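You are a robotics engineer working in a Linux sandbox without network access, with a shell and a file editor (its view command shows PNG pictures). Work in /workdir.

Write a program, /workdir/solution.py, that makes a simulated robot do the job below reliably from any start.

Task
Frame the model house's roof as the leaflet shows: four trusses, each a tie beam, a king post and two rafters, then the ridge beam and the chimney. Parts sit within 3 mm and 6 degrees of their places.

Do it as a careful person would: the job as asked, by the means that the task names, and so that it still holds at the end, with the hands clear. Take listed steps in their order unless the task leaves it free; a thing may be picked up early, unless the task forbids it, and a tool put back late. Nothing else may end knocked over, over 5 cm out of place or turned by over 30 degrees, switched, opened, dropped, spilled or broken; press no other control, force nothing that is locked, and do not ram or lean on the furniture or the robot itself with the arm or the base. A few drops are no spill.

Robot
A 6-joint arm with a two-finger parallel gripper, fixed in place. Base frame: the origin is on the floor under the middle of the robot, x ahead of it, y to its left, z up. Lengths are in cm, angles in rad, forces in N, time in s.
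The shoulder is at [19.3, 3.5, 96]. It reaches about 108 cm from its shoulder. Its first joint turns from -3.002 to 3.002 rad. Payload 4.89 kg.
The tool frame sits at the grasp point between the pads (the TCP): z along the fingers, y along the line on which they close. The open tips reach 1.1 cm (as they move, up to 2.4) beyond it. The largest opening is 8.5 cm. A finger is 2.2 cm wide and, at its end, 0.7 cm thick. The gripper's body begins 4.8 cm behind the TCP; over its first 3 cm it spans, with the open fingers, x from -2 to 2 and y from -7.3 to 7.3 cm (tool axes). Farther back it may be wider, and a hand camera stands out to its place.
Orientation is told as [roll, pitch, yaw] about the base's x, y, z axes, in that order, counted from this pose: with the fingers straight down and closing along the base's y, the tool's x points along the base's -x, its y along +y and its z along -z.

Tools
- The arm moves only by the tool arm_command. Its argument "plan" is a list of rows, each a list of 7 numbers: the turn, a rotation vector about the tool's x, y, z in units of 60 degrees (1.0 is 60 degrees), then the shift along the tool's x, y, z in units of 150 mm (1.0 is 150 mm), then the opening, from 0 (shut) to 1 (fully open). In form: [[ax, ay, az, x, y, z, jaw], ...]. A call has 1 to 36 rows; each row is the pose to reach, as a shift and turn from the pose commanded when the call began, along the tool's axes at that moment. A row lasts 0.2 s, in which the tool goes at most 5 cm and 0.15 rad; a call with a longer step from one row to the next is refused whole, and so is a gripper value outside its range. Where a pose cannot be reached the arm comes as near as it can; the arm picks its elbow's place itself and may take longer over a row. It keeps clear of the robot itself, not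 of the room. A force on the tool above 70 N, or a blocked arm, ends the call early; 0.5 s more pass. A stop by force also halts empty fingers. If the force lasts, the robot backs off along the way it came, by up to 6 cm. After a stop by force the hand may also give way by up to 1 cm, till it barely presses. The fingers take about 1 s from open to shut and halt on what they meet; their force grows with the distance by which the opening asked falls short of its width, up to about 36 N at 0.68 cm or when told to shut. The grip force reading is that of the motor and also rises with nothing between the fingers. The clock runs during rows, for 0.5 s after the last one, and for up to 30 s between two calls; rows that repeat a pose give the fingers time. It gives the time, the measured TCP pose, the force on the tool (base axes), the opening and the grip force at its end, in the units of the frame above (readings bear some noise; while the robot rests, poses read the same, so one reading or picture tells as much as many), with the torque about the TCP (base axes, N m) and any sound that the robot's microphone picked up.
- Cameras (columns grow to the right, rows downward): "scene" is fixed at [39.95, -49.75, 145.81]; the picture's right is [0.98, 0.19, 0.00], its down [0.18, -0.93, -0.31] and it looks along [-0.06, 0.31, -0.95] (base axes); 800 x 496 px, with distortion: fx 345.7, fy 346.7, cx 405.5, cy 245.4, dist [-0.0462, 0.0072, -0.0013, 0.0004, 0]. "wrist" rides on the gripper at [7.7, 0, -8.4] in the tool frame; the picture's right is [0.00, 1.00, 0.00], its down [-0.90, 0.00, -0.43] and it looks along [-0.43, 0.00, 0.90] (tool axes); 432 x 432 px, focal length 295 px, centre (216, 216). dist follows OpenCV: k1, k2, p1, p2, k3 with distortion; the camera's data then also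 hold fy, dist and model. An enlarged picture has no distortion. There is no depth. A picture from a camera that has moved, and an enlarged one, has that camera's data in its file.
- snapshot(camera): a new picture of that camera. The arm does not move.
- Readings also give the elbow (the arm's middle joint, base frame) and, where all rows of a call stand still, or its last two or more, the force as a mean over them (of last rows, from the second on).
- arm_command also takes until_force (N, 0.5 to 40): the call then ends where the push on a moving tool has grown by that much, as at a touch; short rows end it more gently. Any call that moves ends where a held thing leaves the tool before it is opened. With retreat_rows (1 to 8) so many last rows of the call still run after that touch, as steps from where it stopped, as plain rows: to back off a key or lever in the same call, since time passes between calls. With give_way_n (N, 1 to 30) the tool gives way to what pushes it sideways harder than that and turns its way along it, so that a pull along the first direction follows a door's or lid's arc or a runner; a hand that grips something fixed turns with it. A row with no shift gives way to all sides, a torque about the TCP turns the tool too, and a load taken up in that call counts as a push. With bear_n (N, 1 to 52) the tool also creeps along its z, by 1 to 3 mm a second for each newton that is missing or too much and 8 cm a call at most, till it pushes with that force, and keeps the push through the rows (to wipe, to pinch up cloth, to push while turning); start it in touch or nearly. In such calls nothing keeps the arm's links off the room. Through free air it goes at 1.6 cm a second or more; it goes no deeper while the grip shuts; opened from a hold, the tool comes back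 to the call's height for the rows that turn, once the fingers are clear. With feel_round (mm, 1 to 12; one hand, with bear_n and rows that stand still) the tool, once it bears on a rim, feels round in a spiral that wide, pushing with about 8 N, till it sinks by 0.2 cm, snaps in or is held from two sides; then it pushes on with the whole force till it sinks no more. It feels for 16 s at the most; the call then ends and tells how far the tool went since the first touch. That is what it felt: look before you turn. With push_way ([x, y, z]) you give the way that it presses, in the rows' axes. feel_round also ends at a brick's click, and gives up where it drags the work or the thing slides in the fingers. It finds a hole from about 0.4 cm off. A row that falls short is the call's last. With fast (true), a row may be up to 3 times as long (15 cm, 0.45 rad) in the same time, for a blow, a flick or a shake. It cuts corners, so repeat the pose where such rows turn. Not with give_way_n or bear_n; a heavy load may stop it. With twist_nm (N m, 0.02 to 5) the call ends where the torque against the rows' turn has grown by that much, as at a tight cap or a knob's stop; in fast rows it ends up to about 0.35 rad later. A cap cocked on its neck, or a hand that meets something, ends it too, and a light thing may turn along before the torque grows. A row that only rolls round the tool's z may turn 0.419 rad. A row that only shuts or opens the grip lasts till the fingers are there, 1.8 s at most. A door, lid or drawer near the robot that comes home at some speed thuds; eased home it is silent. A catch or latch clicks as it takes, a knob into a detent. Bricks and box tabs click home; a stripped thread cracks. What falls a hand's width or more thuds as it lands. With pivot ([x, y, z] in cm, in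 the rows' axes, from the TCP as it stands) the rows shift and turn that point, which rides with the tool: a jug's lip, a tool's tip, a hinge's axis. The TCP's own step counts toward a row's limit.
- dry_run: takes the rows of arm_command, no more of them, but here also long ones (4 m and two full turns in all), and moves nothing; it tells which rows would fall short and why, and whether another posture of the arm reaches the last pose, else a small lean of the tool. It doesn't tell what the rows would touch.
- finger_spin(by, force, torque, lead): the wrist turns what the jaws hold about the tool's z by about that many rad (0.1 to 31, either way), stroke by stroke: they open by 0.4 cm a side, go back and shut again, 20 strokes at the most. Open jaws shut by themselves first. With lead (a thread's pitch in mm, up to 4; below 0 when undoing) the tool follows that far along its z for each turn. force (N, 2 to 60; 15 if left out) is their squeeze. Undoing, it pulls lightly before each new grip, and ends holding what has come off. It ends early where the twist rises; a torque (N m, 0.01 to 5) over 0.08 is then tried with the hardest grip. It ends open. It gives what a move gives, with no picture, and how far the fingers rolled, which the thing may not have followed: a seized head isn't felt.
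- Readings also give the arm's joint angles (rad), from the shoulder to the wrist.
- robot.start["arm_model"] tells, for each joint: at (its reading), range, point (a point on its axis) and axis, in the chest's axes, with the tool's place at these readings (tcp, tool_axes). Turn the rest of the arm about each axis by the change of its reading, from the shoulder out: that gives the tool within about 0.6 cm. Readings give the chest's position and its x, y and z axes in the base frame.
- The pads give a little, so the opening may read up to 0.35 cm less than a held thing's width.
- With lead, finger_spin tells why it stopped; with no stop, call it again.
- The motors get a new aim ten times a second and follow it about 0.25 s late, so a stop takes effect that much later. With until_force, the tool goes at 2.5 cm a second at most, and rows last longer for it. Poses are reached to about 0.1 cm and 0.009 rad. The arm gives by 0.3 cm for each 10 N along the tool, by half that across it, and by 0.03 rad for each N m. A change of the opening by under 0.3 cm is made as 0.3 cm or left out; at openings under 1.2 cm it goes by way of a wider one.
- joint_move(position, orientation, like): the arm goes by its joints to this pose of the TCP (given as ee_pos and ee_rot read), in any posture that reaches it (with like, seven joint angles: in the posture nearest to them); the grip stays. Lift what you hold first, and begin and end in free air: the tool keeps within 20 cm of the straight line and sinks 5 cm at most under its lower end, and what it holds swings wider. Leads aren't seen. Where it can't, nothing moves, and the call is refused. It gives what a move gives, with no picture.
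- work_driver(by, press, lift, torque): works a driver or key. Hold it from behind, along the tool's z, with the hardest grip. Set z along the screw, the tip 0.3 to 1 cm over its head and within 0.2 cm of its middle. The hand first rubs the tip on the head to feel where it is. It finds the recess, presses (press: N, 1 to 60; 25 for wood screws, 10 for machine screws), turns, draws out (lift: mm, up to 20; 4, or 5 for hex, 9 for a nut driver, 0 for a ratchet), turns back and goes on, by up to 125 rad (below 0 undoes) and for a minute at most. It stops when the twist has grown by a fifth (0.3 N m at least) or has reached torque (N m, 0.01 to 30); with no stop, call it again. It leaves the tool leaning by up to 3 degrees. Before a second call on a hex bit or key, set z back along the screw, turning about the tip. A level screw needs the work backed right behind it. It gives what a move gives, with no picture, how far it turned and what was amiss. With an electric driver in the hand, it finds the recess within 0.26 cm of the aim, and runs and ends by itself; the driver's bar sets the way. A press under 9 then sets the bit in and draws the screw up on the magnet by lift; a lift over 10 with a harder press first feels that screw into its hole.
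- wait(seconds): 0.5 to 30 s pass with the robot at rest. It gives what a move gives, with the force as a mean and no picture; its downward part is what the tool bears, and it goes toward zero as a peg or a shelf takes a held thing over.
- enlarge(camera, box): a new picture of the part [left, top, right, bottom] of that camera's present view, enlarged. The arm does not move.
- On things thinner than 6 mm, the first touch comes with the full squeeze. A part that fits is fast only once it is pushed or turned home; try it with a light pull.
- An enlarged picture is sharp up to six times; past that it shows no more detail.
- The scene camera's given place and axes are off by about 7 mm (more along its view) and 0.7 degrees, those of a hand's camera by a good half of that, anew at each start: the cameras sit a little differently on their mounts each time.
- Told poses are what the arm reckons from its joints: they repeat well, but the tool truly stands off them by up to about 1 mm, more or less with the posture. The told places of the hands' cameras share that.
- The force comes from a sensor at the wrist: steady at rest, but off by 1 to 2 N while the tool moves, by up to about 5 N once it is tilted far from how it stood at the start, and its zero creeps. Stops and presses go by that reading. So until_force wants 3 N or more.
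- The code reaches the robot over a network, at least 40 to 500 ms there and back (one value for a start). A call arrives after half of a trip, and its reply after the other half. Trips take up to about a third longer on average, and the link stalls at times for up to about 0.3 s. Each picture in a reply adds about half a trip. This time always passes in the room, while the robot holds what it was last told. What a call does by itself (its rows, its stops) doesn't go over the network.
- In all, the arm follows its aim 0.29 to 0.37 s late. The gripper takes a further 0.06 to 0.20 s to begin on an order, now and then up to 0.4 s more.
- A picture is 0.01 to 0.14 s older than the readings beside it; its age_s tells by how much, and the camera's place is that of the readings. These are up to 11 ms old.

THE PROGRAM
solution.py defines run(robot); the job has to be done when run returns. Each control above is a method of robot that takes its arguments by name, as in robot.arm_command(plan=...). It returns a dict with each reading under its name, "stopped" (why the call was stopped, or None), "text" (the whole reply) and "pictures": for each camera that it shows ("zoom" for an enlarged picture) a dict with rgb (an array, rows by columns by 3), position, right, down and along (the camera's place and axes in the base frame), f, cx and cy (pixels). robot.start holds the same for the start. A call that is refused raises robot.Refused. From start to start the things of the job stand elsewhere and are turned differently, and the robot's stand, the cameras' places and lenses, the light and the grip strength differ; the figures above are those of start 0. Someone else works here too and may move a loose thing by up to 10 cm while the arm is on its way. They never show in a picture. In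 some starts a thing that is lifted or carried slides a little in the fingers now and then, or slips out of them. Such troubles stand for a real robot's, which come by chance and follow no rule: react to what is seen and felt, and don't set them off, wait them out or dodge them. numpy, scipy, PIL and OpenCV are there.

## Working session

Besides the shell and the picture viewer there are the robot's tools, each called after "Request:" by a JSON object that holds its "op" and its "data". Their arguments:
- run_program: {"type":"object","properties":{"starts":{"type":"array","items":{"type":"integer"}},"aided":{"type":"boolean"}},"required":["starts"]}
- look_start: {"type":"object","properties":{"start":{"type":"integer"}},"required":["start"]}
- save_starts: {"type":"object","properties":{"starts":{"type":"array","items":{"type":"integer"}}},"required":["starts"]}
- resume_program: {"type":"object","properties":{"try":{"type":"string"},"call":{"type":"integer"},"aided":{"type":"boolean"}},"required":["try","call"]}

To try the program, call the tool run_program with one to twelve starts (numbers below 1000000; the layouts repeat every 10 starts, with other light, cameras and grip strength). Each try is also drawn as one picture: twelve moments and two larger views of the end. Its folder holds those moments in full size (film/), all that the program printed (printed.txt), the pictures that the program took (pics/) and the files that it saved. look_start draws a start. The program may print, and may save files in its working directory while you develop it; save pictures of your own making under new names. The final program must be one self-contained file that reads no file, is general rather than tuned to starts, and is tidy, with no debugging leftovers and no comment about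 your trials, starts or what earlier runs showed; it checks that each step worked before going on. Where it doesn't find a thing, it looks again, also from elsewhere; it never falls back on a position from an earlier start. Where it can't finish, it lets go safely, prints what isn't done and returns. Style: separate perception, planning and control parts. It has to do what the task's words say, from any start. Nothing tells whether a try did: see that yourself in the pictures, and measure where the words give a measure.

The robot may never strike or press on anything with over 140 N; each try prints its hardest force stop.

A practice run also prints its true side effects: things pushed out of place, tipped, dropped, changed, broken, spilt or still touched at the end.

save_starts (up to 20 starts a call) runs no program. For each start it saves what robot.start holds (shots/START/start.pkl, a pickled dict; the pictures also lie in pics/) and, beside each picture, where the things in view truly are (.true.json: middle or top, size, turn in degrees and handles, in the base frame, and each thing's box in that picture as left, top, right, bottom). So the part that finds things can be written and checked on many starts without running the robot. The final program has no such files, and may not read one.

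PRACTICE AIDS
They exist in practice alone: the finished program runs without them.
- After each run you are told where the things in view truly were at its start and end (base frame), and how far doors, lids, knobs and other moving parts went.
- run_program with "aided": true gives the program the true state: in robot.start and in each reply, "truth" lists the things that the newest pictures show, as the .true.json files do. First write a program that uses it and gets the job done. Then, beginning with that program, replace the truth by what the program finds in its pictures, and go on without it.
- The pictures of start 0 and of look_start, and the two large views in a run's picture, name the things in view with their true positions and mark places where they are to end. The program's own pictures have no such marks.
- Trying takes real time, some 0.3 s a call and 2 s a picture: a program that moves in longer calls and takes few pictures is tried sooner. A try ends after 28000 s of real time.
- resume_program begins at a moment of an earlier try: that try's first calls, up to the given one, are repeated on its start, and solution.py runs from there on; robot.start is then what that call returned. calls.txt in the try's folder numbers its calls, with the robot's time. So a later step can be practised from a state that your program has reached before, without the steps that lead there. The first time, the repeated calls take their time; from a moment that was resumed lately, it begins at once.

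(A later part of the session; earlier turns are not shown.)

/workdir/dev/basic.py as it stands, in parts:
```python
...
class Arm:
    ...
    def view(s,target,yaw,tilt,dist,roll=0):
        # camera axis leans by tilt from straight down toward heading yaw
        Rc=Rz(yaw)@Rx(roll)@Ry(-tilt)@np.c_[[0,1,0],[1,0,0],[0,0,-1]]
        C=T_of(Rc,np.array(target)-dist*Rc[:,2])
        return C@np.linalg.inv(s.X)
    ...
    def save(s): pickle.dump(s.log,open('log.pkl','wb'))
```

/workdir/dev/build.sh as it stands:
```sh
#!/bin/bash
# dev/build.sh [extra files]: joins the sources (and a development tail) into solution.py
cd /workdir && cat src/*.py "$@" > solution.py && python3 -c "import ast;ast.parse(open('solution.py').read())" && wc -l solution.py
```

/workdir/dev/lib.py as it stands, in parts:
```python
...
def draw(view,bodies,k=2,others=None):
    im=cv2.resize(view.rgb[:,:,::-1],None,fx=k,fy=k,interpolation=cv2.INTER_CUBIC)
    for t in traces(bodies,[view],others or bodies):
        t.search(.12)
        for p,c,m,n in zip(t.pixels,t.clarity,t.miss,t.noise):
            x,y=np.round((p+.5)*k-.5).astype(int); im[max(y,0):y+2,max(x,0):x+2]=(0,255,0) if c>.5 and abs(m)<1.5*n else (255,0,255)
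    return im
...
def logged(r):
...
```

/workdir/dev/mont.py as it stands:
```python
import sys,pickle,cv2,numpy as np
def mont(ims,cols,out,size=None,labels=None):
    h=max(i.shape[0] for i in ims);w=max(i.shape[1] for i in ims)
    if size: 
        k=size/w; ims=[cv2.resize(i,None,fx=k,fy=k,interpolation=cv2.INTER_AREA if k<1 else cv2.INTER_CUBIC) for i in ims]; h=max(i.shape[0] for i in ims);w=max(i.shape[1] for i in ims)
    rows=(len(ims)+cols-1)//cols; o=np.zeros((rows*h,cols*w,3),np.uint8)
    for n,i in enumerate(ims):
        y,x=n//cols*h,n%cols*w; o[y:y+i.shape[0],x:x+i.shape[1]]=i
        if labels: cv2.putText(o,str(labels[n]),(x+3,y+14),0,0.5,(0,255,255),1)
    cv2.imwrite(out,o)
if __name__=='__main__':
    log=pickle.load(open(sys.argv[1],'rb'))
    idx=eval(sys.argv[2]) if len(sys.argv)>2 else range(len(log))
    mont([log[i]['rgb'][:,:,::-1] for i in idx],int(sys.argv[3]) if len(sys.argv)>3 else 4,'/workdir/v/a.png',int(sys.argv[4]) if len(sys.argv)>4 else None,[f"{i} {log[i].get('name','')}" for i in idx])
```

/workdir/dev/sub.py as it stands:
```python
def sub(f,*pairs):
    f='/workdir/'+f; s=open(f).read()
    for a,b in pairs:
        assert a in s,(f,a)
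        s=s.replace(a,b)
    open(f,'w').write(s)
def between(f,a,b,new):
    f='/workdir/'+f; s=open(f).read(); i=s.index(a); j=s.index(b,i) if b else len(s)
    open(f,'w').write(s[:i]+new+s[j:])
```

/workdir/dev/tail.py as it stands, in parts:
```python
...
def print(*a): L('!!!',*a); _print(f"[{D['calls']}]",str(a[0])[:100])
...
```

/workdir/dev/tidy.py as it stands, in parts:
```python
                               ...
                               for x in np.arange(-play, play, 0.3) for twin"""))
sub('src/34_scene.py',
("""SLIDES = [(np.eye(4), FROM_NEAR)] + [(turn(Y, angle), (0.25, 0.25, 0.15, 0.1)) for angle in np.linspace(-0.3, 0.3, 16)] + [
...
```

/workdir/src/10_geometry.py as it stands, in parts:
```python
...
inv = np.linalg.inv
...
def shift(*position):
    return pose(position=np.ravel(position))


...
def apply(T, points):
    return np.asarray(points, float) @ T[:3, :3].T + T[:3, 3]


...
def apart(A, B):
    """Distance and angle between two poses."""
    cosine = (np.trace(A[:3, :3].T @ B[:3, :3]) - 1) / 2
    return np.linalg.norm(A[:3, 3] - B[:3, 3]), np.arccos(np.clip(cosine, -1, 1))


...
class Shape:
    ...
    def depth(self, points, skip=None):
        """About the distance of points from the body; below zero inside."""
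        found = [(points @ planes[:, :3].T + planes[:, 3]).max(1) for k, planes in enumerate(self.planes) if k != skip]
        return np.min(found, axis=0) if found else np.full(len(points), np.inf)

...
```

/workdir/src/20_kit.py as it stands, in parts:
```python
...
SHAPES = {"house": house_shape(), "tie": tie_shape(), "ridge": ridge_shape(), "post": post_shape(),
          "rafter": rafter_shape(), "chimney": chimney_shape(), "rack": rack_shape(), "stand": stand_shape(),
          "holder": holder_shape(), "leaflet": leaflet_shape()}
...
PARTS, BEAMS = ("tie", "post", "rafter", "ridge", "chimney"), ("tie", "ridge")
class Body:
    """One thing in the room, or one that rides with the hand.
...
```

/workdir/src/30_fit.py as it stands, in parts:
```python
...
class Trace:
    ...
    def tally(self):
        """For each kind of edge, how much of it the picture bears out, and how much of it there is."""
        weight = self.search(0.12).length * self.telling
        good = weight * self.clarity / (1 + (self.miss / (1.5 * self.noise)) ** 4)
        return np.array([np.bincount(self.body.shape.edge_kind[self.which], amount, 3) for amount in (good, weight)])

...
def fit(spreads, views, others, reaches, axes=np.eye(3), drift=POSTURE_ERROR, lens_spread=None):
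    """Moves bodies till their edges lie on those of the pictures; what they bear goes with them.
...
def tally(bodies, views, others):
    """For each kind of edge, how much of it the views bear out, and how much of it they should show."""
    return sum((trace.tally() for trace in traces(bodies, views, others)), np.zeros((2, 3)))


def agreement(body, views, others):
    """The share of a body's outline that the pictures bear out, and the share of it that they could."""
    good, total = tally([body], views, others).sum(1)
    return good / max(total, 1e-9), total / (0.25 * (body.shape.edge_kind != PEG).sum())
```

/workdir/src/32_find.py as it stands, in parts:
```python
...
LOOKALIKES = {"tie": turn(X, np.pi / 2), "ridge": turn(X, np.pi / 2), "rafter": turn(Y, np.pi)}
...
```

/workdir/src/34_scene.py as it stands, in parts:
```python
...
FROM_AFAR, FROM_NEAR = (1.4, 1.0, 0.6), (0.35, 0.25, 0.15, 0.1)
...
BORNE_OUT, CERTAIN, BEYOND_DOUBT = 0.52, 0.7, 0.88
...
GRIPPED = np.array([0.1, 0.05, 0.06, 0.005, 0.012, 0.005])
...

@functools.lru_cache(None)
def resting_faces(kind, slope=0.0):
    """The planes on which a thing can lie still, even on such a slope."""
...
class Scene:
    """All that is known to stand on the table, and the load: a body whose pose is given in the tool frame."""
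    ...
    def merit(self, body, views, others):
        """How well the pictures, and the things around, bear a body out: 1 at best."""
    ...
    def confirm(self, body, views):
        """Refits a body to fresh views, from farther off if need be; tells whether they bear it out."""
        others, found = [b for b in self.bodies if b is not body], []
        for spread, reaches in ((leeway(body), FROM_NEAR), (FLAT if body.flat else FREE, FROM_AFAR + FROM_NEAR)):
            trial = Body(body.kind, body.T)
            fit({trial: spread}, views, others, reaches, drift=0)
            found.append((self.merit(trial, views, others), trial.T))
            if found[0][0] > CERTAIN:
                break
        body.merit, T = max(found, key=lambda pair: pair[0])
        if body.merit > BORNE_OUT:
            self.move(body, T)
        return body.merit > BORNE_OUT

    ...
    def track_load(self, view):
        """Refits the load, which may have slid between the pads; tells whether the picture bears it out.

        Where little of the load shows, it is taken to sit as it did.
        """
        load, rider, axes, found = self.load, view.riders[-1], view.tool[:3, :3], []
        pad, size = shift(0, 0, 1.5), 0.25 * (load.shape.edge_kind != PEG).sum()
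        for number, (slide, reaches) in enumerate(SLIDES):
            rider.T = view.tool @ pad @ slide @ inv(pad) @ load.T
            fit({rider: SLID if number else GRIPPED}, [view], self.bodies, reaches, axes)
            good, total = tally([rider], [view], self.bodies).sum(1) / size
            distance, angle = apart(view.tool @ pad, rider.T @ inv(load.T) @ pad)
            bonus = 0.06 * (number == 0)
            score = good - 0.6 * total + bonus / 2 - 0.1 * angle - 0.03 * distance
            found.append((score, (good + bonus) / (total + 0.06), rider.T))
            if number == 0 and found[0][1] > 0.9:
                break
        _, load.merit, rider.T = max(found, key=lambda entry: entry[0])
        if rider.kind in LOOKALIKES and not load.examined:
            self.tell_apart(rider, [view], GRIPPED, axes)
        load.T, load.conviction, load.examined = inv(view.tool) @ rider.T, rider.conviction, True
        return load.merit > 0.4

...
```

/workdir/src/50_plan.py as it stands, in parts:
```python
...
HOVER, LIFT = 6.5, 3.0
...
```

View /workdir/v/ev96.png

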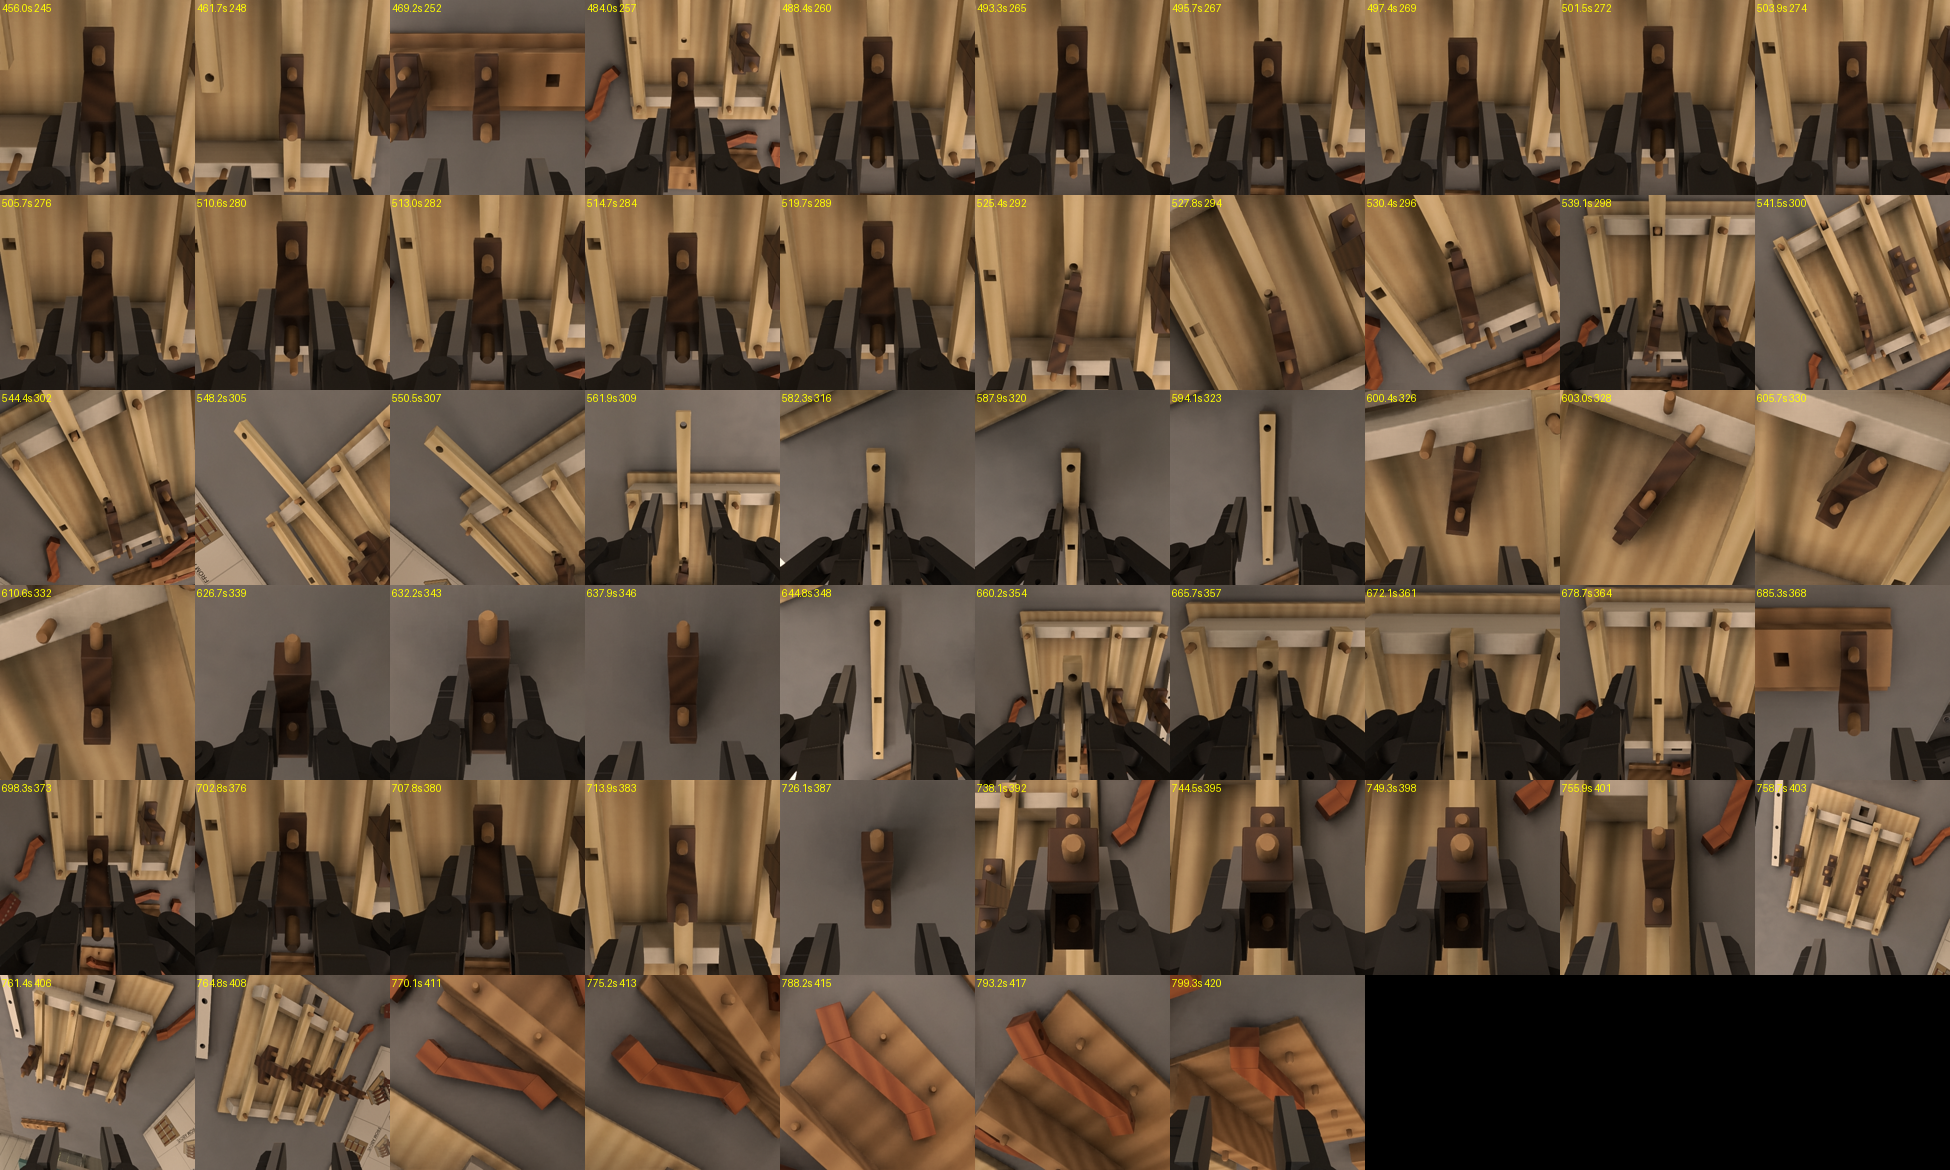

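```bash
cd /workdir && cat > dev/ev.py <<'E'
import glob,os,json,sys
from PIL import Image,ImageDraw
os.chdir('/workdir'); run,t0,t1=sys.argv[1],float(sys.argv[2]),float(sys.argv[3]); cols=int(sys.argv[4]) if len(sys.argv)>4 else 10
calls=[l.split() for l in open(f'runs/{run}/calls.txt') if l.split() and l.split()[-1] in('enlarge','snapshot')]
fs=sorted(glob.glob(f'runs/{run}/pics/*.png'),key=lambda f:int(os.path.basename(f).split('_')[0]))
fs=[f for f in fs if not os.path.basename(f).startswith('000')]
sel=[(c,f) for c,f in zip(calls,fs) if t0<float(c[1])<t1][:60]; w=min(432,1900//cols)
M=Image.new('RGB',(cols*w,-(-len(sel)//cols)*w))
for i,(c,f) in enumerate(sel):
    im=Image.open(f).convert('RGB').resize((w,w)); ImageDraw.Draw(im).text((2,2),f'c{c[0]} {c[1]}s {os.path.basename(f)[:3]}',fill=(255,255,0)); M.paste(im,(i%cols*w,i//cols*w))
M.save('v/ev.png')
E
python3 dev/ev.py 037_start96 100 425 9
```

```text
(no output)
```

View /workdir/v/ev.png

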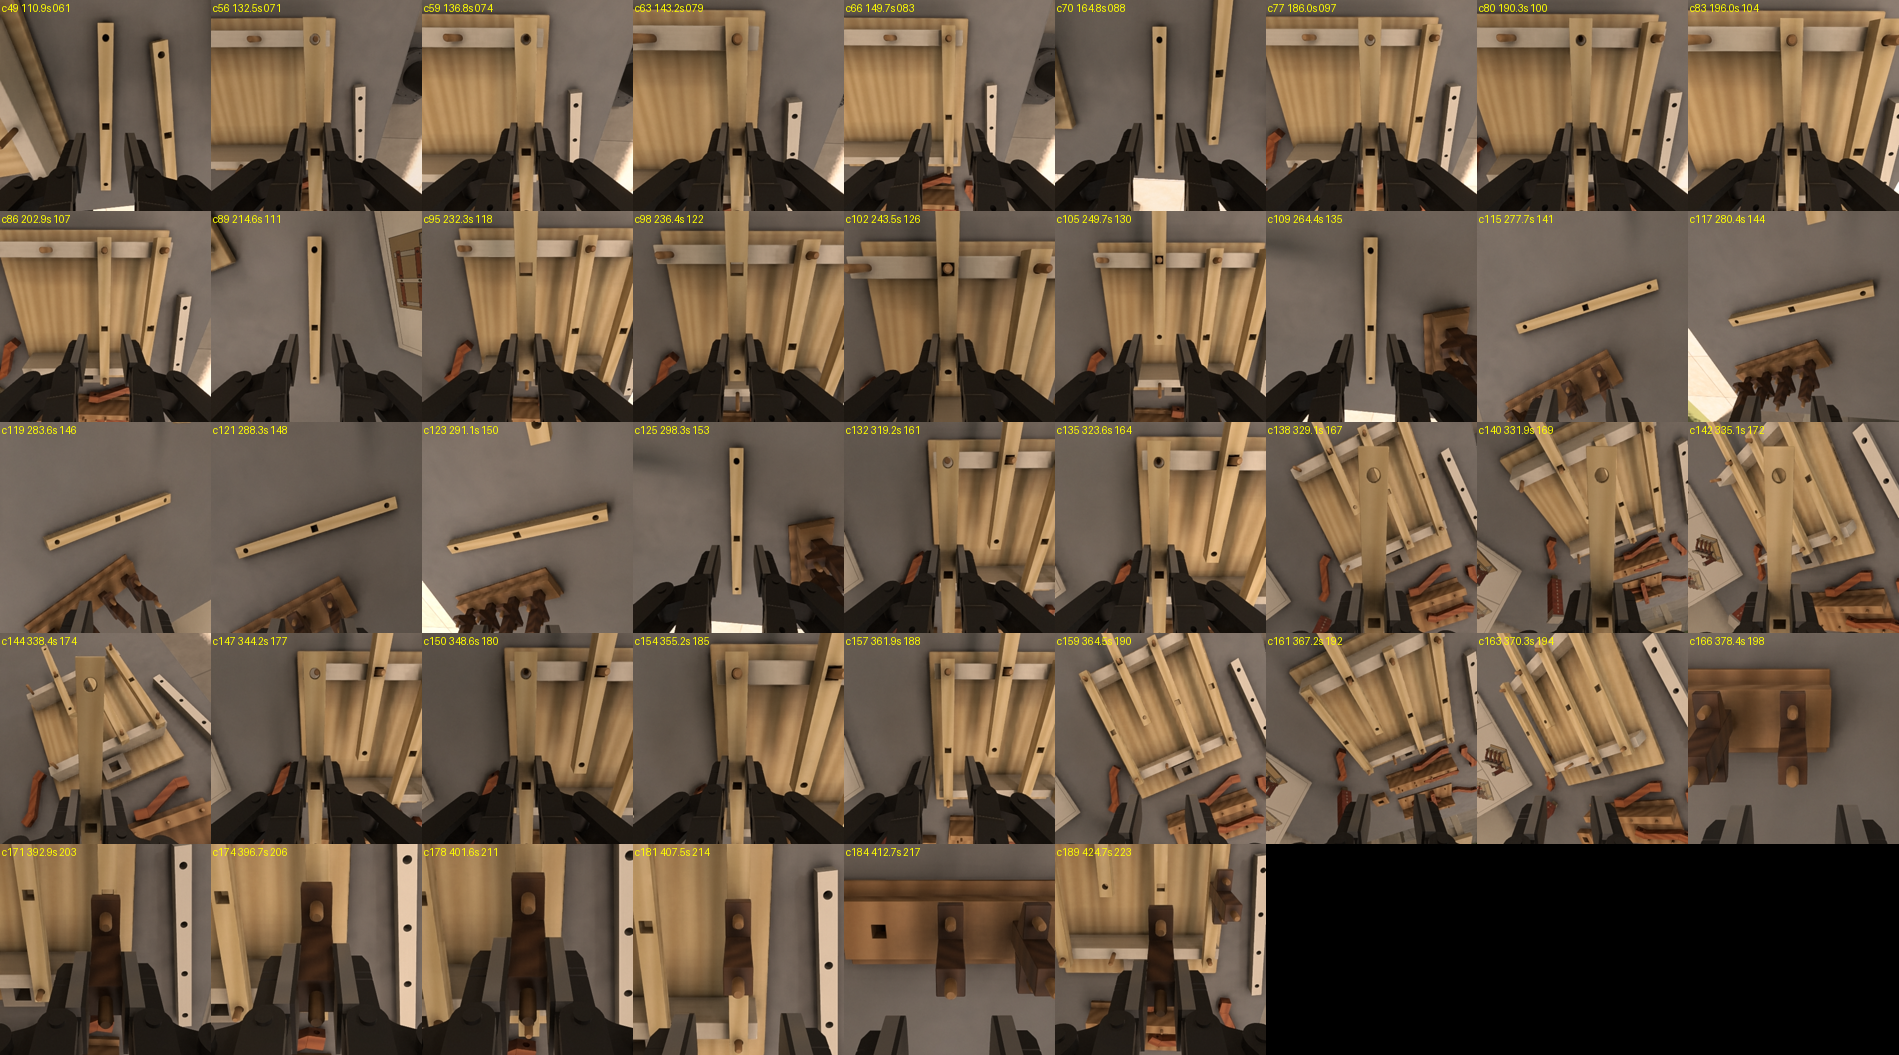

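```bash
cd /workdir && cp -r src dev/src_037 && sed -n 86,98p runs/037_start96/calls.txt && cat > solution.py <<'E'
def run(robot):
    s = robot.start
    print(s["t"], s["ee_pos"], s["ee_rot"], s["finger_gap"], s["wrist_force"], s["wrist_torque"], s.get("stopped"))
    for cam in ("wrist", "scene"):
        r = robot.snapshot(camera=cam)
        print(cam, [{k: v for k, v in t.items() if k not in ("box", "size", "name")} for t in r.get("truth", []) if "tie" in str(t)][:4])
E
```

```text
86 202.9 s snapshot
87 210.5 s arm_command
88 214.4 s arm_command
89 214.6 s snapshot
90 218.3 s arm_command
91 220.3 s arm_command
92 222.3 s arm_command
93 229.9 s arm_command
94 232.1 s arm_command
95 232.3 s snapshot
96 234.2 s arm_command
97 236.2 s arm_command
98 236.4 s snapshot
```

Request:
{"op": "resume_program", "data": {"try": "037_start96", "call": 92, "aided": true}}

```text
start 96: the program ran to its end; ended at 223 s after 2 calls; force stops 0; side effects: tie beam is still touched; picture: runs/038_start96/film.png
truly, at the start (base frame, cm): model house middle [52.2, 43.9, 77.8], turned -42.0 degrees; rafter middle [24.4, 48.9, 74.7], turned -49.0 degrees; rafter middle [35.6, 52.8, 75.0], turned 38.0 degrees; rafter middle [56.5, 61.8, 74.7], turned 83.0 degrees; rafter middle [27.6, 57.8, 75.3], turned -164.0 degrees; rafter middle [11.6, 63.0, 74.7], turned -143.0 degrees; rafter middle [21.3, 69.9, 77.2], turned -48.0 degrees; rafter middle [19.4, 80.3, 74.7], turned -165.0 degrees; rafter middle [22.8, 71.9, 75.3], turned 0.0 degrees; tie beam middle [61.4, 26.8, 74.7], turned -144.0 degrees; king post middle [76.0, 0.8, 79.5], turned -25.0 degrees; tie beam middle [64.8, 20.2, 74.7], turned 49.0 degrees; king post middle [78.0, 5.1, 79.5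], turned -25.0 degrees; tie beam middle [73.7, 20.0, 74.7], turned -126.0 degrees; king post middle [80.0, 9.4, 79.5], turned -25.0 degrees; tie beam middle [81.3, 40.8, 74.7], turned -62.0 degrees
truly, at the end (base frame, cm): model house middle [52.2, 43.9, 77.8], turned -42.0 degrees; rafter middle [24.4, 48.9, 74.7], turned -49.0 degrees; rafter middle [35.6, 52.8, 75.0], turned 38.0 degrees; rafter middle [56.5, 61.8, 74.7], turned 83.0 degrees; rafter middle [27.6, 57.8, 75.3], turned -164.0 degrees; rafter middle [21.3, 69.9, 77.2], turned -48.0 degrees; rafter middle [19.4, 80.3, 74.7], turned -165.0 degrees; tie beam middle [47.4, 36.1, 79.9], turned 138.0 degrees; king post middle [76.0, 0.8, 79.5], turned -25.0 degrees; tie beam middle [51.4, 40.5, 79.9], turned -42.0 degrees; king post middle [78.0, 5.1, 79.5], turned -25.0 degrees; tie beam middle [73.7, 20.0, 74.7], turned -126.0 degrees; king post middle [80.0, 9.4, 79.5], turned -25.0 degrees; tie beam middle [77.5, 47.9, 77.7], turned -61.0 degrees; king post middle [81.9, 13.6, 79.5], turned -25.0 degrees; ridge beam middle [36.1, 35.6, 74.8], turned -35.0 degrees
222.3 [80.49, 42.25, 79.84] [-0.004, 0.0, -1.072] 1.4 [-0.1, -0.1, -0.7] [0.0, -0.01, -0.02] None
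wrist [{'centre': [47.4, 36.1, 79.9], 'yaw': 138.0, 'tilt': 0, 'foot_top_z': [79.2, 80.6]}, {'centre': [51.4, 40.5, 79.9], 'yaw': -42.0, 'tilt': 0, 'foot_top_z': [79.2, 80.6]}, {'centre': [73.7, 20.0, 74.7], 'yaw': -126.0, 'tilt': 0, 'foot_top_z': [74.0, 75.4]}, {'centre': [77.5, 47.9, 77.7], 'yaw': -61.0, 'tilt': 0, 'foot_top_z': [77.0, 78.4]}]
scene [{'centre': [47.4, 36.1, 79.9], 'yaw': 138.0, 'tilt': 0, 'foot_top_z': [79.2, 80.6]}, {'centre': [51.4, 40.5, 79.9], 'yaw': -42.0, 'tilt': 0, 'foot_top_z': [79.2, 80.6]}, {'centre': [73.7, 20.0, 74.7], 'yaw': -126.0, 'tilt': 0, 'foot_top_z': [74.0, 75.4]}, {'centre': [77.5, 47.9, 77.7], 'yaw': -61.0, 'tilt': 0, 'foot_top_z': [76.9, 78.4]}]
```

```bash
cd /workdir && dev/build.sh && cat dev/lib.py && cat dev/rv.py && sed -n 1,32p src/32_find.py && cat runs/037_start96/pics/118_*.json | head -c 700
```

```text
2526 solution.py
import sys,pickle,glob,time
sys.path.insert(0,'/workdir/dev')
from mont import mont
for f in sorted(glob.glob('/workdir/src/*.py')): exec(compile(open(f).read(),f,'exec'))
np.set_printoptions(suppress=True,linewidth=200,precision=3)
def at(x,y,z,yaw,rx=0,ry=0): return shift(x,y,z)@turn(Z,yaw*DEG)@turn(Y,ry*DEG)@turn(X,rx*DEG)
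def show(T): return str(np.round(T[:3,3],2))+str(np.round(Rotation.from_matrix(T[:3,:3]).as_euler('xyz',degrees=True),1))
def draw(view,bodies,k=2,others=None):
    im=cv2.resize(view.rgb[:,:,::-1],None,fx=k,fy=k,interpolation=cv2.INTER_CUBIC)
    for t in traces(bodies,[view],others or bodies):
        t.search(.12)
        for p,c,m,n in zip(t.pixels,t.clarity,t.miss,t.noise):
            x,y=np.round((p+.5)*k-.5).astype(int); im[max(y,0):y+2,max(x,0):x+2]=(0,255,0) if c>.5 and abs(m)<1.5*n else (255,0,255)
    return im
def survey(s,run='009'):
    d=pickle.load(open(f'/workdir/runs/{run}_start{s}/log.pkl','rb')); st=d['start']
    tool=pose(Rotation.from_euler('xyz',st['ee_rot']).as_matrix(),st['ee_pos'])@DOWN
    lens=Lens(st['pictures']['wrist'],tool)
    return st,lens,[View(p,lens,p['gap']) for p in d['log']]
def true_house(st):
    t=[t for t in st['truth'] if t['name']=='model house'][0]
    return at(*t['centre'][:2],74,t['yaw'])@shift(1.75,0,0)
def calib0(lens,V):
    P=[]
    for v in V[:4]:
        p=Body('pads',v.tool,pads_shape(v.gap),True); v.riders.append(p); P.append(p)
    fit({p:np.zeros(6) for p in P},V[:4],[],[1.5,1.2,1,.6,.3,.2,.1,.1],lens_spread=np.r_[[.6]*3,[.0]*3])
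    return P
def calib(lens,V,h,P):
    fit({h:np.array([1,1,1,.001,.001,.1])},V,[],[1.4,1,.6],drift=0)
    fit({h:np.array([1,1,1,.001,.001,.1]),**{p:np.zeros(6) for p in P}},V,[],[.45,.45,.35,.3,.2,.15,.1,.1,.1],lens_spread=np.r_[[.3]*3,[.01]*3])
NAMES={'rafter':'rafter','tie beam':'tie','king post':'post','model house':'house'}
def compare(bodies,truth):
    out=[]
    for t in truth:
        k=NAMES.get(t['name']); c=[b for b in bodies if b.kind==k]
        if not c: out.append(f"NO {k}"); continue
        b=min(c,key=lambda b:np.linalg.norm(b.middle-t['centre'])); d=np.linalg.norm(b.middle-t['centre'])
        dy=(np.degrees(np.arctan2(b.T[1,0],b.T[0,0]))-t['yaw']+180)%360-180; tilt=np.degrees(np.arccos(b.T[2,2]))
        if k!='rafter': dy=(dy+90)%180-90
        bad=d>.35 or 3<abs(dy)<177
        if bad: out.append(f"{k} {t['centre']} d={d:.2f} dy={dy:.0f} tilt {tilt:.0f}/{t['tilt']} m={b.merit:.2f}")
        elif abs(dy)>90: out.append('flip')
    return out
def load_det(s):
    st,lens,V=survey(s); lens.table_colour=table_colour(V[:4]); sc=Scene()
    B,lens.error,O=pickle.load(open(f'/workdir/dev/det{s}.pkl','rb'))
    for v,o in zip(V,O): v.offset=o
    for k,T,f in B: b=Body(k,T); b.flat=f; sc.bodies.append(b)
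    sc.house=sc.bodies[0]; sc.table=sc.house.T[2,3]; sc.low,sc.high=sc.house.middle[:2]-(45,70),sc.house.middle[:2]+(50,70)
    return st,lens,V,sc
def load_old(s):
    st,lens,V,sc=load_det(s); kin=Kinematics(st); pl=Planner(kin,lens,sc)
    sc.house.T[2,3]-=.18; sc.table-=.18
    for b in sc.bodies[1:]:
        if b.flat: b.T[2,3]+=sc.table+RACK_PLATE*(b.kind=='post')-apply(b.T,b.shape.corners)[:,2].min()
    sc.ground=ConvexHull(np.vstack([apply(b.T,b.shape.corners)[:,:2] for b in sc.bodies if b.kind!='leaflet']))
    return st,lens,V,sc,kin,pl
def rundir(r): return sorted(glob.glob(f'/workdir/runs/{r}' if '_' in r else f'/workdir/runs/{r}_*'))[0]
def logged(r):
    d=pickle.load(open(rundir(r)+'/log.pkl','rb')); st=d['start']
    tool=pose(Rotation.from_euler('xyz',st['ee_rot']).as_matrix(),st['ee_pos'])@DOWN
    lens=Lens(st['pictures']['wrist'],tool); lens.error=d['error']; lens.table_colour=d['colour']; d['lens']=lens
    def V(i):
        p=d['log'][i]; v=View(dict(p,rgb=cv2.imdecode(p['jpg'],1)),lens,p['gap']); v.offset=p.get('offset',v.offset)
        R=[Body(k,T,rides=True) for k,T in p.get('riders',[]) if k in SHAPES]; v.riders+=R
        return v,[Body(k,T) for k,T in p['bodies']],R
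    return d,V
def ckload(r,n=None):
    fs=sorted(glob.glob(rundir(r)+'/ck*.pkl'),key=lambda f:int(f.split('ck')[-1][:-4]))
    f=[f for f in fs if n is None or int(f.split('ck')[-1][:-4])<=n][-1]
    d=pickle.load(open(f,'rb'))
    class R: start=d['start']
    s=Builder(R); sc=s.scene; names=[p for st in STEPS for p in st]
    for e in d['B']:
        b=Body(e['kind'],e['T'],SPOT if e.get('spot') else None); vars(b).update({k:v for k,v in e.items() if k not in('built','lost','latest')}); (sc.lost if e['lost'] else sc.bodies).append(b)
        if b.kind=='house': sc.house=b
        if e['built'] is not None: sc.built[names[e['built']]]=b; b.bearer=sc.house
    s.lens.error,s.lens.table_colour,sc.table,sc.bounds,sc.ground=d['error'],d['colour'],d['table'],d['bounds'],ConvexHull(d['ground'])
    s.arm.aim,s.arm.opening,s.arm.reading=d['aim'],d['opening'],d['reading']
    return s
def desc(T): return f"lean {np.degrees(np.arccos(np.clip(-T[2,2],-1,1))):.0f} camz {T[2,0]:.2f}"
def plan_view(sc,path='/workdir/v/a.png',k=9,extra=()):
    P=np.vstack([apply(b.T,b.shape.corners) for b in sc.bodies]); lo,hi=P.min(0)-4,P.max(0)+4
    im=np.full((int((hi[0]-lo[0])*k),int((hi[1]-lo[1])*k),3),255,np.uint8)
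    px=lambda p:np.round(np.c_[(hi[1]-p[:,1])*k,(hi[0]-p[:,0])*k]).astype(np.int32)
    for b in list(sc.bodies)+list(extra):
        col={'rafter':(0,0,200),'post':(0,0,0),'tie':(0,160,160),'hand':(255,0,0)}.get(b.kind,(120,120,120))
        for h in b.shape.hulls: cv2.polylines(im,[cv2.convexHull(px(apply(b.T,h)))],True,col,1)
    if path: cv2.imwrite(path,im)
    return im
exec(open('/workdir/dev/lib.py').read())
d,V=logged(sys.argv[1]); ims=[];lab=[]
for i in eval(sys.argv[2]):
    v,B,R=V(i)
    k=float(sys.argv[4]) if len(sys.argv)>4 else 1.3
    ims.append(draw(v,B+R,k,B) if len(sys.argv)<6 else cv2.resize(v.rgb[:,:,::-1],None,fx=k,fy=k)); lab.append(f"{i} {d['log'][i]['name']}")
mont(ims,int(sys.argv[3]) if len(sys.argv)>3 else 3,'/workdir/v/a.png',None,lab)


# ======================================================================================================
# Perception: finding things by their colour
# ======================================================================================================

# Logarithms of red over green, green over blue and brightness, each against the table's; and their spreads.
PAINTS = {"grey": ((0.0, 0.0, -0.1), (0.04, 0.05, 0.22)), "white": ((0.04, 0.09, 0.6), (0.04, 0.06, 0.2)),
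          "pale": ((0.13, 0.29, 0.5), (0.035, 0.07, 0.35)), "tan": ((0.26, 0.36, 0.1), (0.04, 0.07, 0.35)),
          "red": ((0.51, 0.41, -0.25), (0.06, 0.07, 0.35)), "brick": ((0.58, 0.22, -0.6), (0.08, 0.05, 0.35)),
          "dark": ((0.3, 0.25, -0.85), (0.08, 0.08, 0.25)), "black": ((0.0, 0.05, -0.9), (0.08, 0.08, 0.3))}
# For each kind: its own paint, the paints of what may be in front of it, and the fineness of the search in cm.
LOOKS = {"house": ("pale", (), 1.0), "leaflet": ("white", ("pale", "tan", "red", "brick", "dark"), 1.5),
         "chimney": ("brick", ("white",), 0.5), "post": ("dark", ("tan",), 0.4), "stand": ("tan", ("dark",), 0.5),
         "rack": ("tan", ("red",), 0.7), "holder": ("tan", ("red",), 0.4), "tie": ("pale", (), 0.45),
         "ridge": ("white", (), 0.45), "rafter": ("red", (), 0.4), "pads": ("black", (), 0)}
TWO_TONED = ("house", "leaflet", "chimney")
ALSO_PAINTED = {"house": ("white", "tan"), "leaflet": tuple(PAINTS), "chimney": ("red", "dark", "white"),
                "post": ("brick", "red", "tan"), "stand": ("pale",), "rack": ("pale", "dark"),
                "holder": ("pale", "dark"), "tie": ("white", "tan"), "ridge": (), "rafter": ("brick", "dark", "tan"),
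                "hand": tuple(PAINTS)}
LONG_AXIS = {"tie": X, "ridge": X, "post": Z, "chimney": Z, "rafter": unit((FOOT_HOLE - HEAD_HOLE, 0, -RAFTER_RISE))}
LOOKALIKES = {"tie": turn(X, np.pi / 2), "ridge": turn(X, np.pi / 2), "rafter": turn(Y, np.pi)}
# Other ways round in which a part has much the same outline from afar.
OTHER_WAYS = {"post": [shift(0, 0, 8.4) @ turn(X, np.pi)],
              "chimney": [turn(Z, np.pi / 2), *(shift(0, 0, 13) @ turn(axis, np.pi) for axis in (X, unit(X + Y)))]}


def log_colours(rgb):
    red, green, blue = np.moveaxis(np.log(np.asarray(rgb, np.float32) + 4), -1, 0)
    return np.stack([red - green, green - blue, green], -1)

{"position": [62.17, 38.74, 95.95], "right": [-0.6705, -0.7419, -0.0058], "down": [-0.6716, 0.6037, 0.4296], "along": [-0.3152, 0.2919, -0.903], "f": 294.8, "cx": 216.0, "cy": 216.0, "age_s": 0.051}
```

```bash
cd /workdir && export OMP_NUM_THREADS=1 OPENBLAS_NUM_THREADS=1 && cat > dev/t12.py <<'E'
exec(open('/workdir/dev/lib.py').read())
import collections
S=collections.defaultdict(list)
for r in sys.argv[1:]:
    d,V=logged(r)
    for i,p in enumerate(d['log']):
        nm=p['name'].split()[1]
        if nm not in('sight','let_go','take'): continue
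        if nm=='sight' and not any(k in BEAMS for k,_ in p.get('riders',[])): continue
        tcp=apply(p['tool'],(0,0,HOVER+1))
        if nm!='sight':
            c=[(SHAPES[k].depth(apply(inv(T),[tcp]))[0],k) for k,T in p['bodies'] if k in PARTS]
            if min(c)[1] not in BEAMS: continue
        v,B,R=V(i)
        b=R[-1] if nm=='sight' else min((q for q in B if q.kind in BEAMS),key=lambda q:q.shape.depth(apply(inv(q.T),[tcp]))[0])
        T=b.T
        def sc(x):
            b.T=T@shift(x,0,0); return tally([b],[v],B).sum(1)
        xs=np.array([x for x in np.arange(-12,12.1,.5) if abs(x)>1.9]); G=np.array([sc(x) for x in xs]); g0=sc(0)
        pitch=9.2 if b.kind=='tie' else 6; A=np.array([sc(x) for x in(-pitch,pitch)])
        S[b.kind,nm].append((r,i,g0,G,A))
pickle.dump(dict(S),open('/tmp/t12_%s.pkl'%sys.argv[1],'wb'))
E
(python3 dev/t12.py 031_start8{0,1,2,3,4} 026_start7{0,1,2,3,4} & python3 dev/t12.py 031_start8{5,6,7,8,9} 026_start7{5,6,7,8,9}; wait) && cat > dev/t13.py <<'E'
import pickle,glob,collections,numpy as np
np.set_printoptions(suppress=True,linewidth=200,precision=1)
S=collections.defaultdict(list)
for f in glob.glob('/tmp/t12_*.pkl'):
    for k,v in pickle.load(open(f,'rb')).items(): S[k]+=v
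for w in (.3,.4,.5):
    print('w',w)
    for k,v in sorted(S.items()):
        W=np.array([1,-w])
        far=np.array([g0@W-(G@W).max() for _,_,g0,G,A in v]); al=np.array([g0@W-(A@W).max() for _,_,g0,G,A in v])
        print(k,len(v),'lead over any far',np.percentile(far,[0,2,10,50]),'over alias',np.percentile(al,[0,2,10,50]),[v[j][:2] for j in np.argsort(al)[:2]])
E
python3 dev/t13.py
```

```text
w 0.3
w 0.4
w 0.5Traceback (most recent call last):
  File "/workdir/dev/t12.py", line 5, in <module>
    d,V=logged(r)
        ~~~~~~^^^
  File "<string>", line 61, in logged
FileNotFoundError: [Errno 2] No such file or directory: '/workdir/runs/026_start70/log.pkl'
Traceback (most recent call last):
  File "/workdir/dev/t12.py", line 5, in <module>
    d,V=logged(r)
        ~~~~~~^^^
  File "<string>", line 61, in logged
FileNotFoundError: [Errno 2] No such file or directory: '/workdir/runs/026_start76/log.pkl'
```

```bash
cd /workdir && export OMP_NUM_THREADS=1 OPENBLAS_NUM_THREADS=1 && L=$(ls runs/0{2[0-9],31}_*/log.pkl | cut -d/ -f2); echo $L | wc -w; A=$(echo "$L" | awk 'NR%2'); B=$(echo "$L" | awk 'NR%2==0'); (python3 dev/t12.py $A & python3 dev/t12.py $B; wait); python3 dev/t13.py
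```

```text
58
w 0.3
('ridge', 'let_go') 34 lead over any far [ 4.3  5.5 12.5 24.7] over alias [ 7.7  8.5 13.5 24.7] [('026_start72', 275), ('031_start80', 180)]
('ridge', 'sight') 106 lead over any far [2.3 3.8 4.5 7.5] over alias [2.3 3.8 4.7 7.8] [('023_start58', 226), ('023_start58', 225)]
('ridge', 'take') 52 lead over any far [-18.7 -18.1   0.   20.9] over alias [-9.1 -8.4  0.  20.9] [('026_start79', 309), ('026_start72', 276)]
('tie', 'let_go') 208 lead over any far [-2.1  5.  43.7 49.5] over alias [ 8.  18.  46.5 58.7] [('024_start51', 106), ('026_start72', 117)]
('tie', 'sight') 1224 lead over any far [-10.8  10.1  24.7  32.1] over alias [-1.1 15.8 24.3 43.5] [('025_start50', 30), ('025_start50', 29)]
('tie', 'take') 256 lead over any far [-4.9  0.  12.2 54. ] over alias [-3.8  0.  20.2 66.5] [('024_start50', 21), ('025_start57', 40)]
w 0.4
('ridge', 'let_go') 34 lead over any far [ 5.3  6.1 13.3 21.3] over alias [ 9.4  9.7 13.9 21.3] [('031_start80', 180), ('026_start72', 275)]
('ridge', 'sight') 106 lead over any far [2.4 3.6 4.6 7.9] over alias [2.4 3.6 4.6 8.3] [('023_start58', 226), ('031_start86', 204)]
('ridge', 'take') 52 lead over any far [-27.5 -27.    0.   19.5] over alias [-13.5 -12.7   0.   19.5] [('026_start79', 309), ('026_start72', 276)]
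('tie', 'let_go') 208 lead over any far [-1.9  4.7 43.  49.1] over alias [ 7.  16.9 42.  54.8] [('024_start51', 106), ('026_start72', 117)]
('tie', 'sight') 1224 lead over any far [-12.3   9.7  23.5  31. ] over alias [-5.7 14.3 23.3 40.2] [('021_start52', 34), ('025_start50', 30)]
('tie', 'take') 256 lead over any far [-11.4  -1.2  11.4  51.9] over alias [-9.9 -1.  18.7 62. ] [('024_start50', 21), ('025_start57', 40)]
w 0.5
('ridge', 'let_go') 34 lead over any far [ 6.4  6.5 13.2 18.3] over alias [ 9.8 11.2 13.3 18.3] [('031_start80', 180), ('026_start74', 206)]
('ridge', 'sight') 106 lead over any far [2.5 3.2 4.6 8.3] over alias [2.5 3.2 4.6 8.5] [('023_start58', 226), ('031_start86', 204)]
('ridge', 'take') 52 lead over any far [-36.3 -35.9   0.   16.7] over alias [-17.8 -17.1   0.   16.7] [('026_start79', 309), ('026_start72', 276)]
('tie', 'let_go') 208 lead over any far [-1.7  4.8 40.3 47.3] over alias [ 6.1 14.7 38.3 50.6] [('024_start51', 106), ('026_start72', 117)]
('tie', 'sight') 1224 lead over any far [-13.8   9.1  20.6  28.8] over alias [-12.1  12.8  22.   35.3] [('021_start52', 34), ('025_start50', 30)]
('tie', 'take') 256 lead over any far [-18.   -3.9  10.9  49.2] over alias [-16.   -3.6  16.8  57.3] [('024_start50', 21), ('025_start57', 40)]
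```

```bash
cd /workdir && export OMP_NUM_THREADS=1 OPENBLAS_NUM_THREADS=1 && python3 - <<'E'
import sys; sys.path.insert(0,'dev')
from sub import sub
sub('src/34_scene.py',
("""@functools.lru_cache(None)
def resting_faces(""",'''def find_ends(beam, line, views, others, spread, axes=np.eye(3)):
    """Draws a beam along a line, on which it looks much alike, if its ends and holes then fit the views better."""
    def weigh(T, reaches=()):
        beam.T = T
        fit({beam: spread}, views, others, reaches, axes, drift=0)
        good, total = tally([beam], views, others).sum(1)
        return good - 0.35 * total, good > CERTAIN * total, beam.T

    evidence, _, T = weigh(beam.T)
    likely = sorted((line @ shift(x, 0, 0) for x in np.arange(-12, 12.1, 0.4)), key=lambda rival: -weigh(rival)[0])
    rival_evidence, fits, rival = max((weigh(rival, FROM_NEAR) for rival in likely[:6]), key=lambda entry: entry[0])
    beam.T = rival if fits and rival_evidence > evidence + 2 and apart(T, rival)[0] > 0.5 else T


@functools.lru_cache(None)
def resting_faces('''),
("""            trial = Body(body.kind, body.T)
            fit({trial: spread}, views, others, reaches, drift=0)
            found.append((self.merit(trial, views, others), trial.T))
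""","""            double = Body(body.kind, body.T)
            fit({double: spread}, views, others, reaches, drift=0)
            if body.kind in BEAMS:
                find_ends(double, double.T, views, others, spread)
            found.append((self.merit(double, views, others), double.T))
"""),
("""        if rider.kind in LOOKALIKES and not load.examined:
""","""        if rider.kind in BEAMS:
            find_ends(rider, view.tool @ load.T, [view], self.bodies, GRIPPED, axes)
        if rider.kind in LOOKALIKES and not load.examined:
"""))
E
cat > dev/t14.py <<'E'
exec(open('/workdir/dev/lib.py').read())
import collections
S=collections.defaultdict(list); rng=np.random.default_rng(1)
for r in sys.argv[1:]:
    d,V=logged(r)
    for i,p in enumerate(d['log']):
        nm=p['name'].split()[1]
        if nm not in('sight','let_go','take'): continue
        if nm=='sight' and not any(k in BEAMS for k,_ in p.get('riders',[])): continue
        tcp=apply(p['tool'],(0,0,HOVER+1))
        if nm!='sight':
            c=[(SHAPES[k].depth(apply(inv(T),[tcp]))[0],k) for k,T in p['bodies'] if k in PARTS]
            if min(c)[1] not in BEAMS or min(c)[0]>1: continue
        v,B,R=V(i)
        b=R[-1] if nm=='sight' else min((q for q in B if q.kind in BEAMS),key=lambda q:q.shape.depth(apply(inv(q.T),[tcp]))[0])
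        T=b.T; sc=Scene(); sc.bodies=B; sc.house=B[0]; sc.table=B[0].T[2,3]; off=v.offset
        if agreement(b,[v],B)[0]<.45: continue
        pitch=9.2 if b.kind=='tie' else 6; out=[]; t0=time.process_time()
        for x in (0,pitch+rng.uniform(-1.2,1.2)*(nm!='let_go'),-pitch+rng.uniform(-1.2,1.2)*(nm!='let_go')):
            b.T=T@shift(x,0,0); v.offset=off
            if nm=='sight':
                sc.load=Body(b.kind,inv(v.tool)@b.T,rides=True); sc.load.examined=True; ok=sc.track_load(v)
            else:
                b.flat=False; ok=sc.confirm(b,[v])
            out+=[apart(T,b.T)[0],ok]
        S[b.kind,nm].append((r,i,out,(time.process_time()-t0)/3))
pickle.dump(dict(S),open('/tmp/t14_%s.pkl'%sys.argv[1],'wb'))
E
cat > dev/t15.py <<'E'
import pickle,glob,collections,numpy as np
S=collections.defaultdict(list)
for f in glob.glob('/tmp/t14_*.pkl'):
    for k,v in pickle.load(open(f,'rb')).items(): S[k]+=v
for k,v in sorted(S.items()):
    O=np.array([o for _,_,o,_ in v],float); e,ok=O[:,2::2],O[:,3::2]
    print(k,len(v),'false',[v[j][:2]+(round(O[j,0],1),) for j in np.flatnonzero(O[:,0]>.3)][:5],'| fixed',(e<.3).sum(),'rejected',((e>=.3)&(ok==0)).sum(),'missed',((e>=.3)&(ok==1)).sum(),[v[j][:2]+(e[j].round(1).tolist(),) for j in np.flatnonzero(((e>=.3)&(ok==1)).any(1))][:5],'%.1fs'%np.mean([t for *_,t in v]))
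E
rm -f /tmp/t14_*; L=$(ls runs/0{26,31}_*/log.pkl | cut -d/ -f2); A=$(echo "$L" | awk 'NR%2'); B=$(echo "$L" | awk 'NR%2==0'); (python3 dev/t14.py $A & python3 dev/t14.py $B; wait); python3 dev/t15.py
```

```text
('ridge', 'let_go') 17 false [] | fixed 30 rejected 0 missed 4 [('026_start72', 275, [0.5, 0.4]), ('026_start74', 206, [1.1, 0.8])] 0.2s
('ridge', 'sight') 55 false [('026_start74', 204, np.float64(0.8))] | fixed 107 rejected 0 missed 3 [('026_start74', 204, [0.7, 1.1]), ('026_start74', 205, [1.2, 0.2])] 0.6s
('ridge', 'take') 20 false [] | fixed 26 rejected 0 missed 14 [('031_start82', 231, [0.7, 0.8]), ('031_start82', 234, [0.0, 0.5]), ('031_start84', 219, [0.2, 0.5]), ('031_start86', 203, [1.2, 5.9]), ('031_start88', 195, [0.0, 0.4])] 0.2s
('tie', 'let_go') 72 false [] | fixed 144 rejected 0 missed 0 [] 0.2s
('tie', 'sight') 218 false [] | fixed 421 rejected 7 missed 8 [('026_start75', 23, [8.6, 9.4]), ('026_start75', 37, [9.3, 0.0]), ('031_start82', 28, [9.2, 9.9]), ('031_start86', 30, [8.6, 9.3]), ('031_start86', 31, [9.9, 10.0])] 0.6s
('tie', 'take') 75 false [] | fixed 136 rejected 0 missed 14 [('031_start82', 32, [0.5, 0.2]), ('031_start84', 23, [0.2, 0.5]), ('031_start84', 38, [0.1, 0.5]), ('031_start86', 29, [0.4, 0.6]), ('031_start86', 34, [0.6, 0.2])] 0.2s
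```

```bash
cd /workdir && export OMP_NUM_THREADS=1 OPENBLAS_NUM_THREADS=1 && python3 - <<'E'
exec(open('/workdir/dev/lib.py').read())
ims=[];lab=[]
for r,I in (('026_start74',(204,206)),('026_start72',(275,)),('026_start75',(23,37)),('031_start82',(28,)),('031_start86',(30,203))):
    d,V=logged(r)
    for i in I:
        v,B,R=V(i); ims.append(draw(v,B+R,1.1,B)); lab.append(f"{r[-2:]} {i} {d['log'][i]['name']}")
mont(ims,4,'/workdir/v/a.png',None,lab)
E
```

```text
(no output)
```

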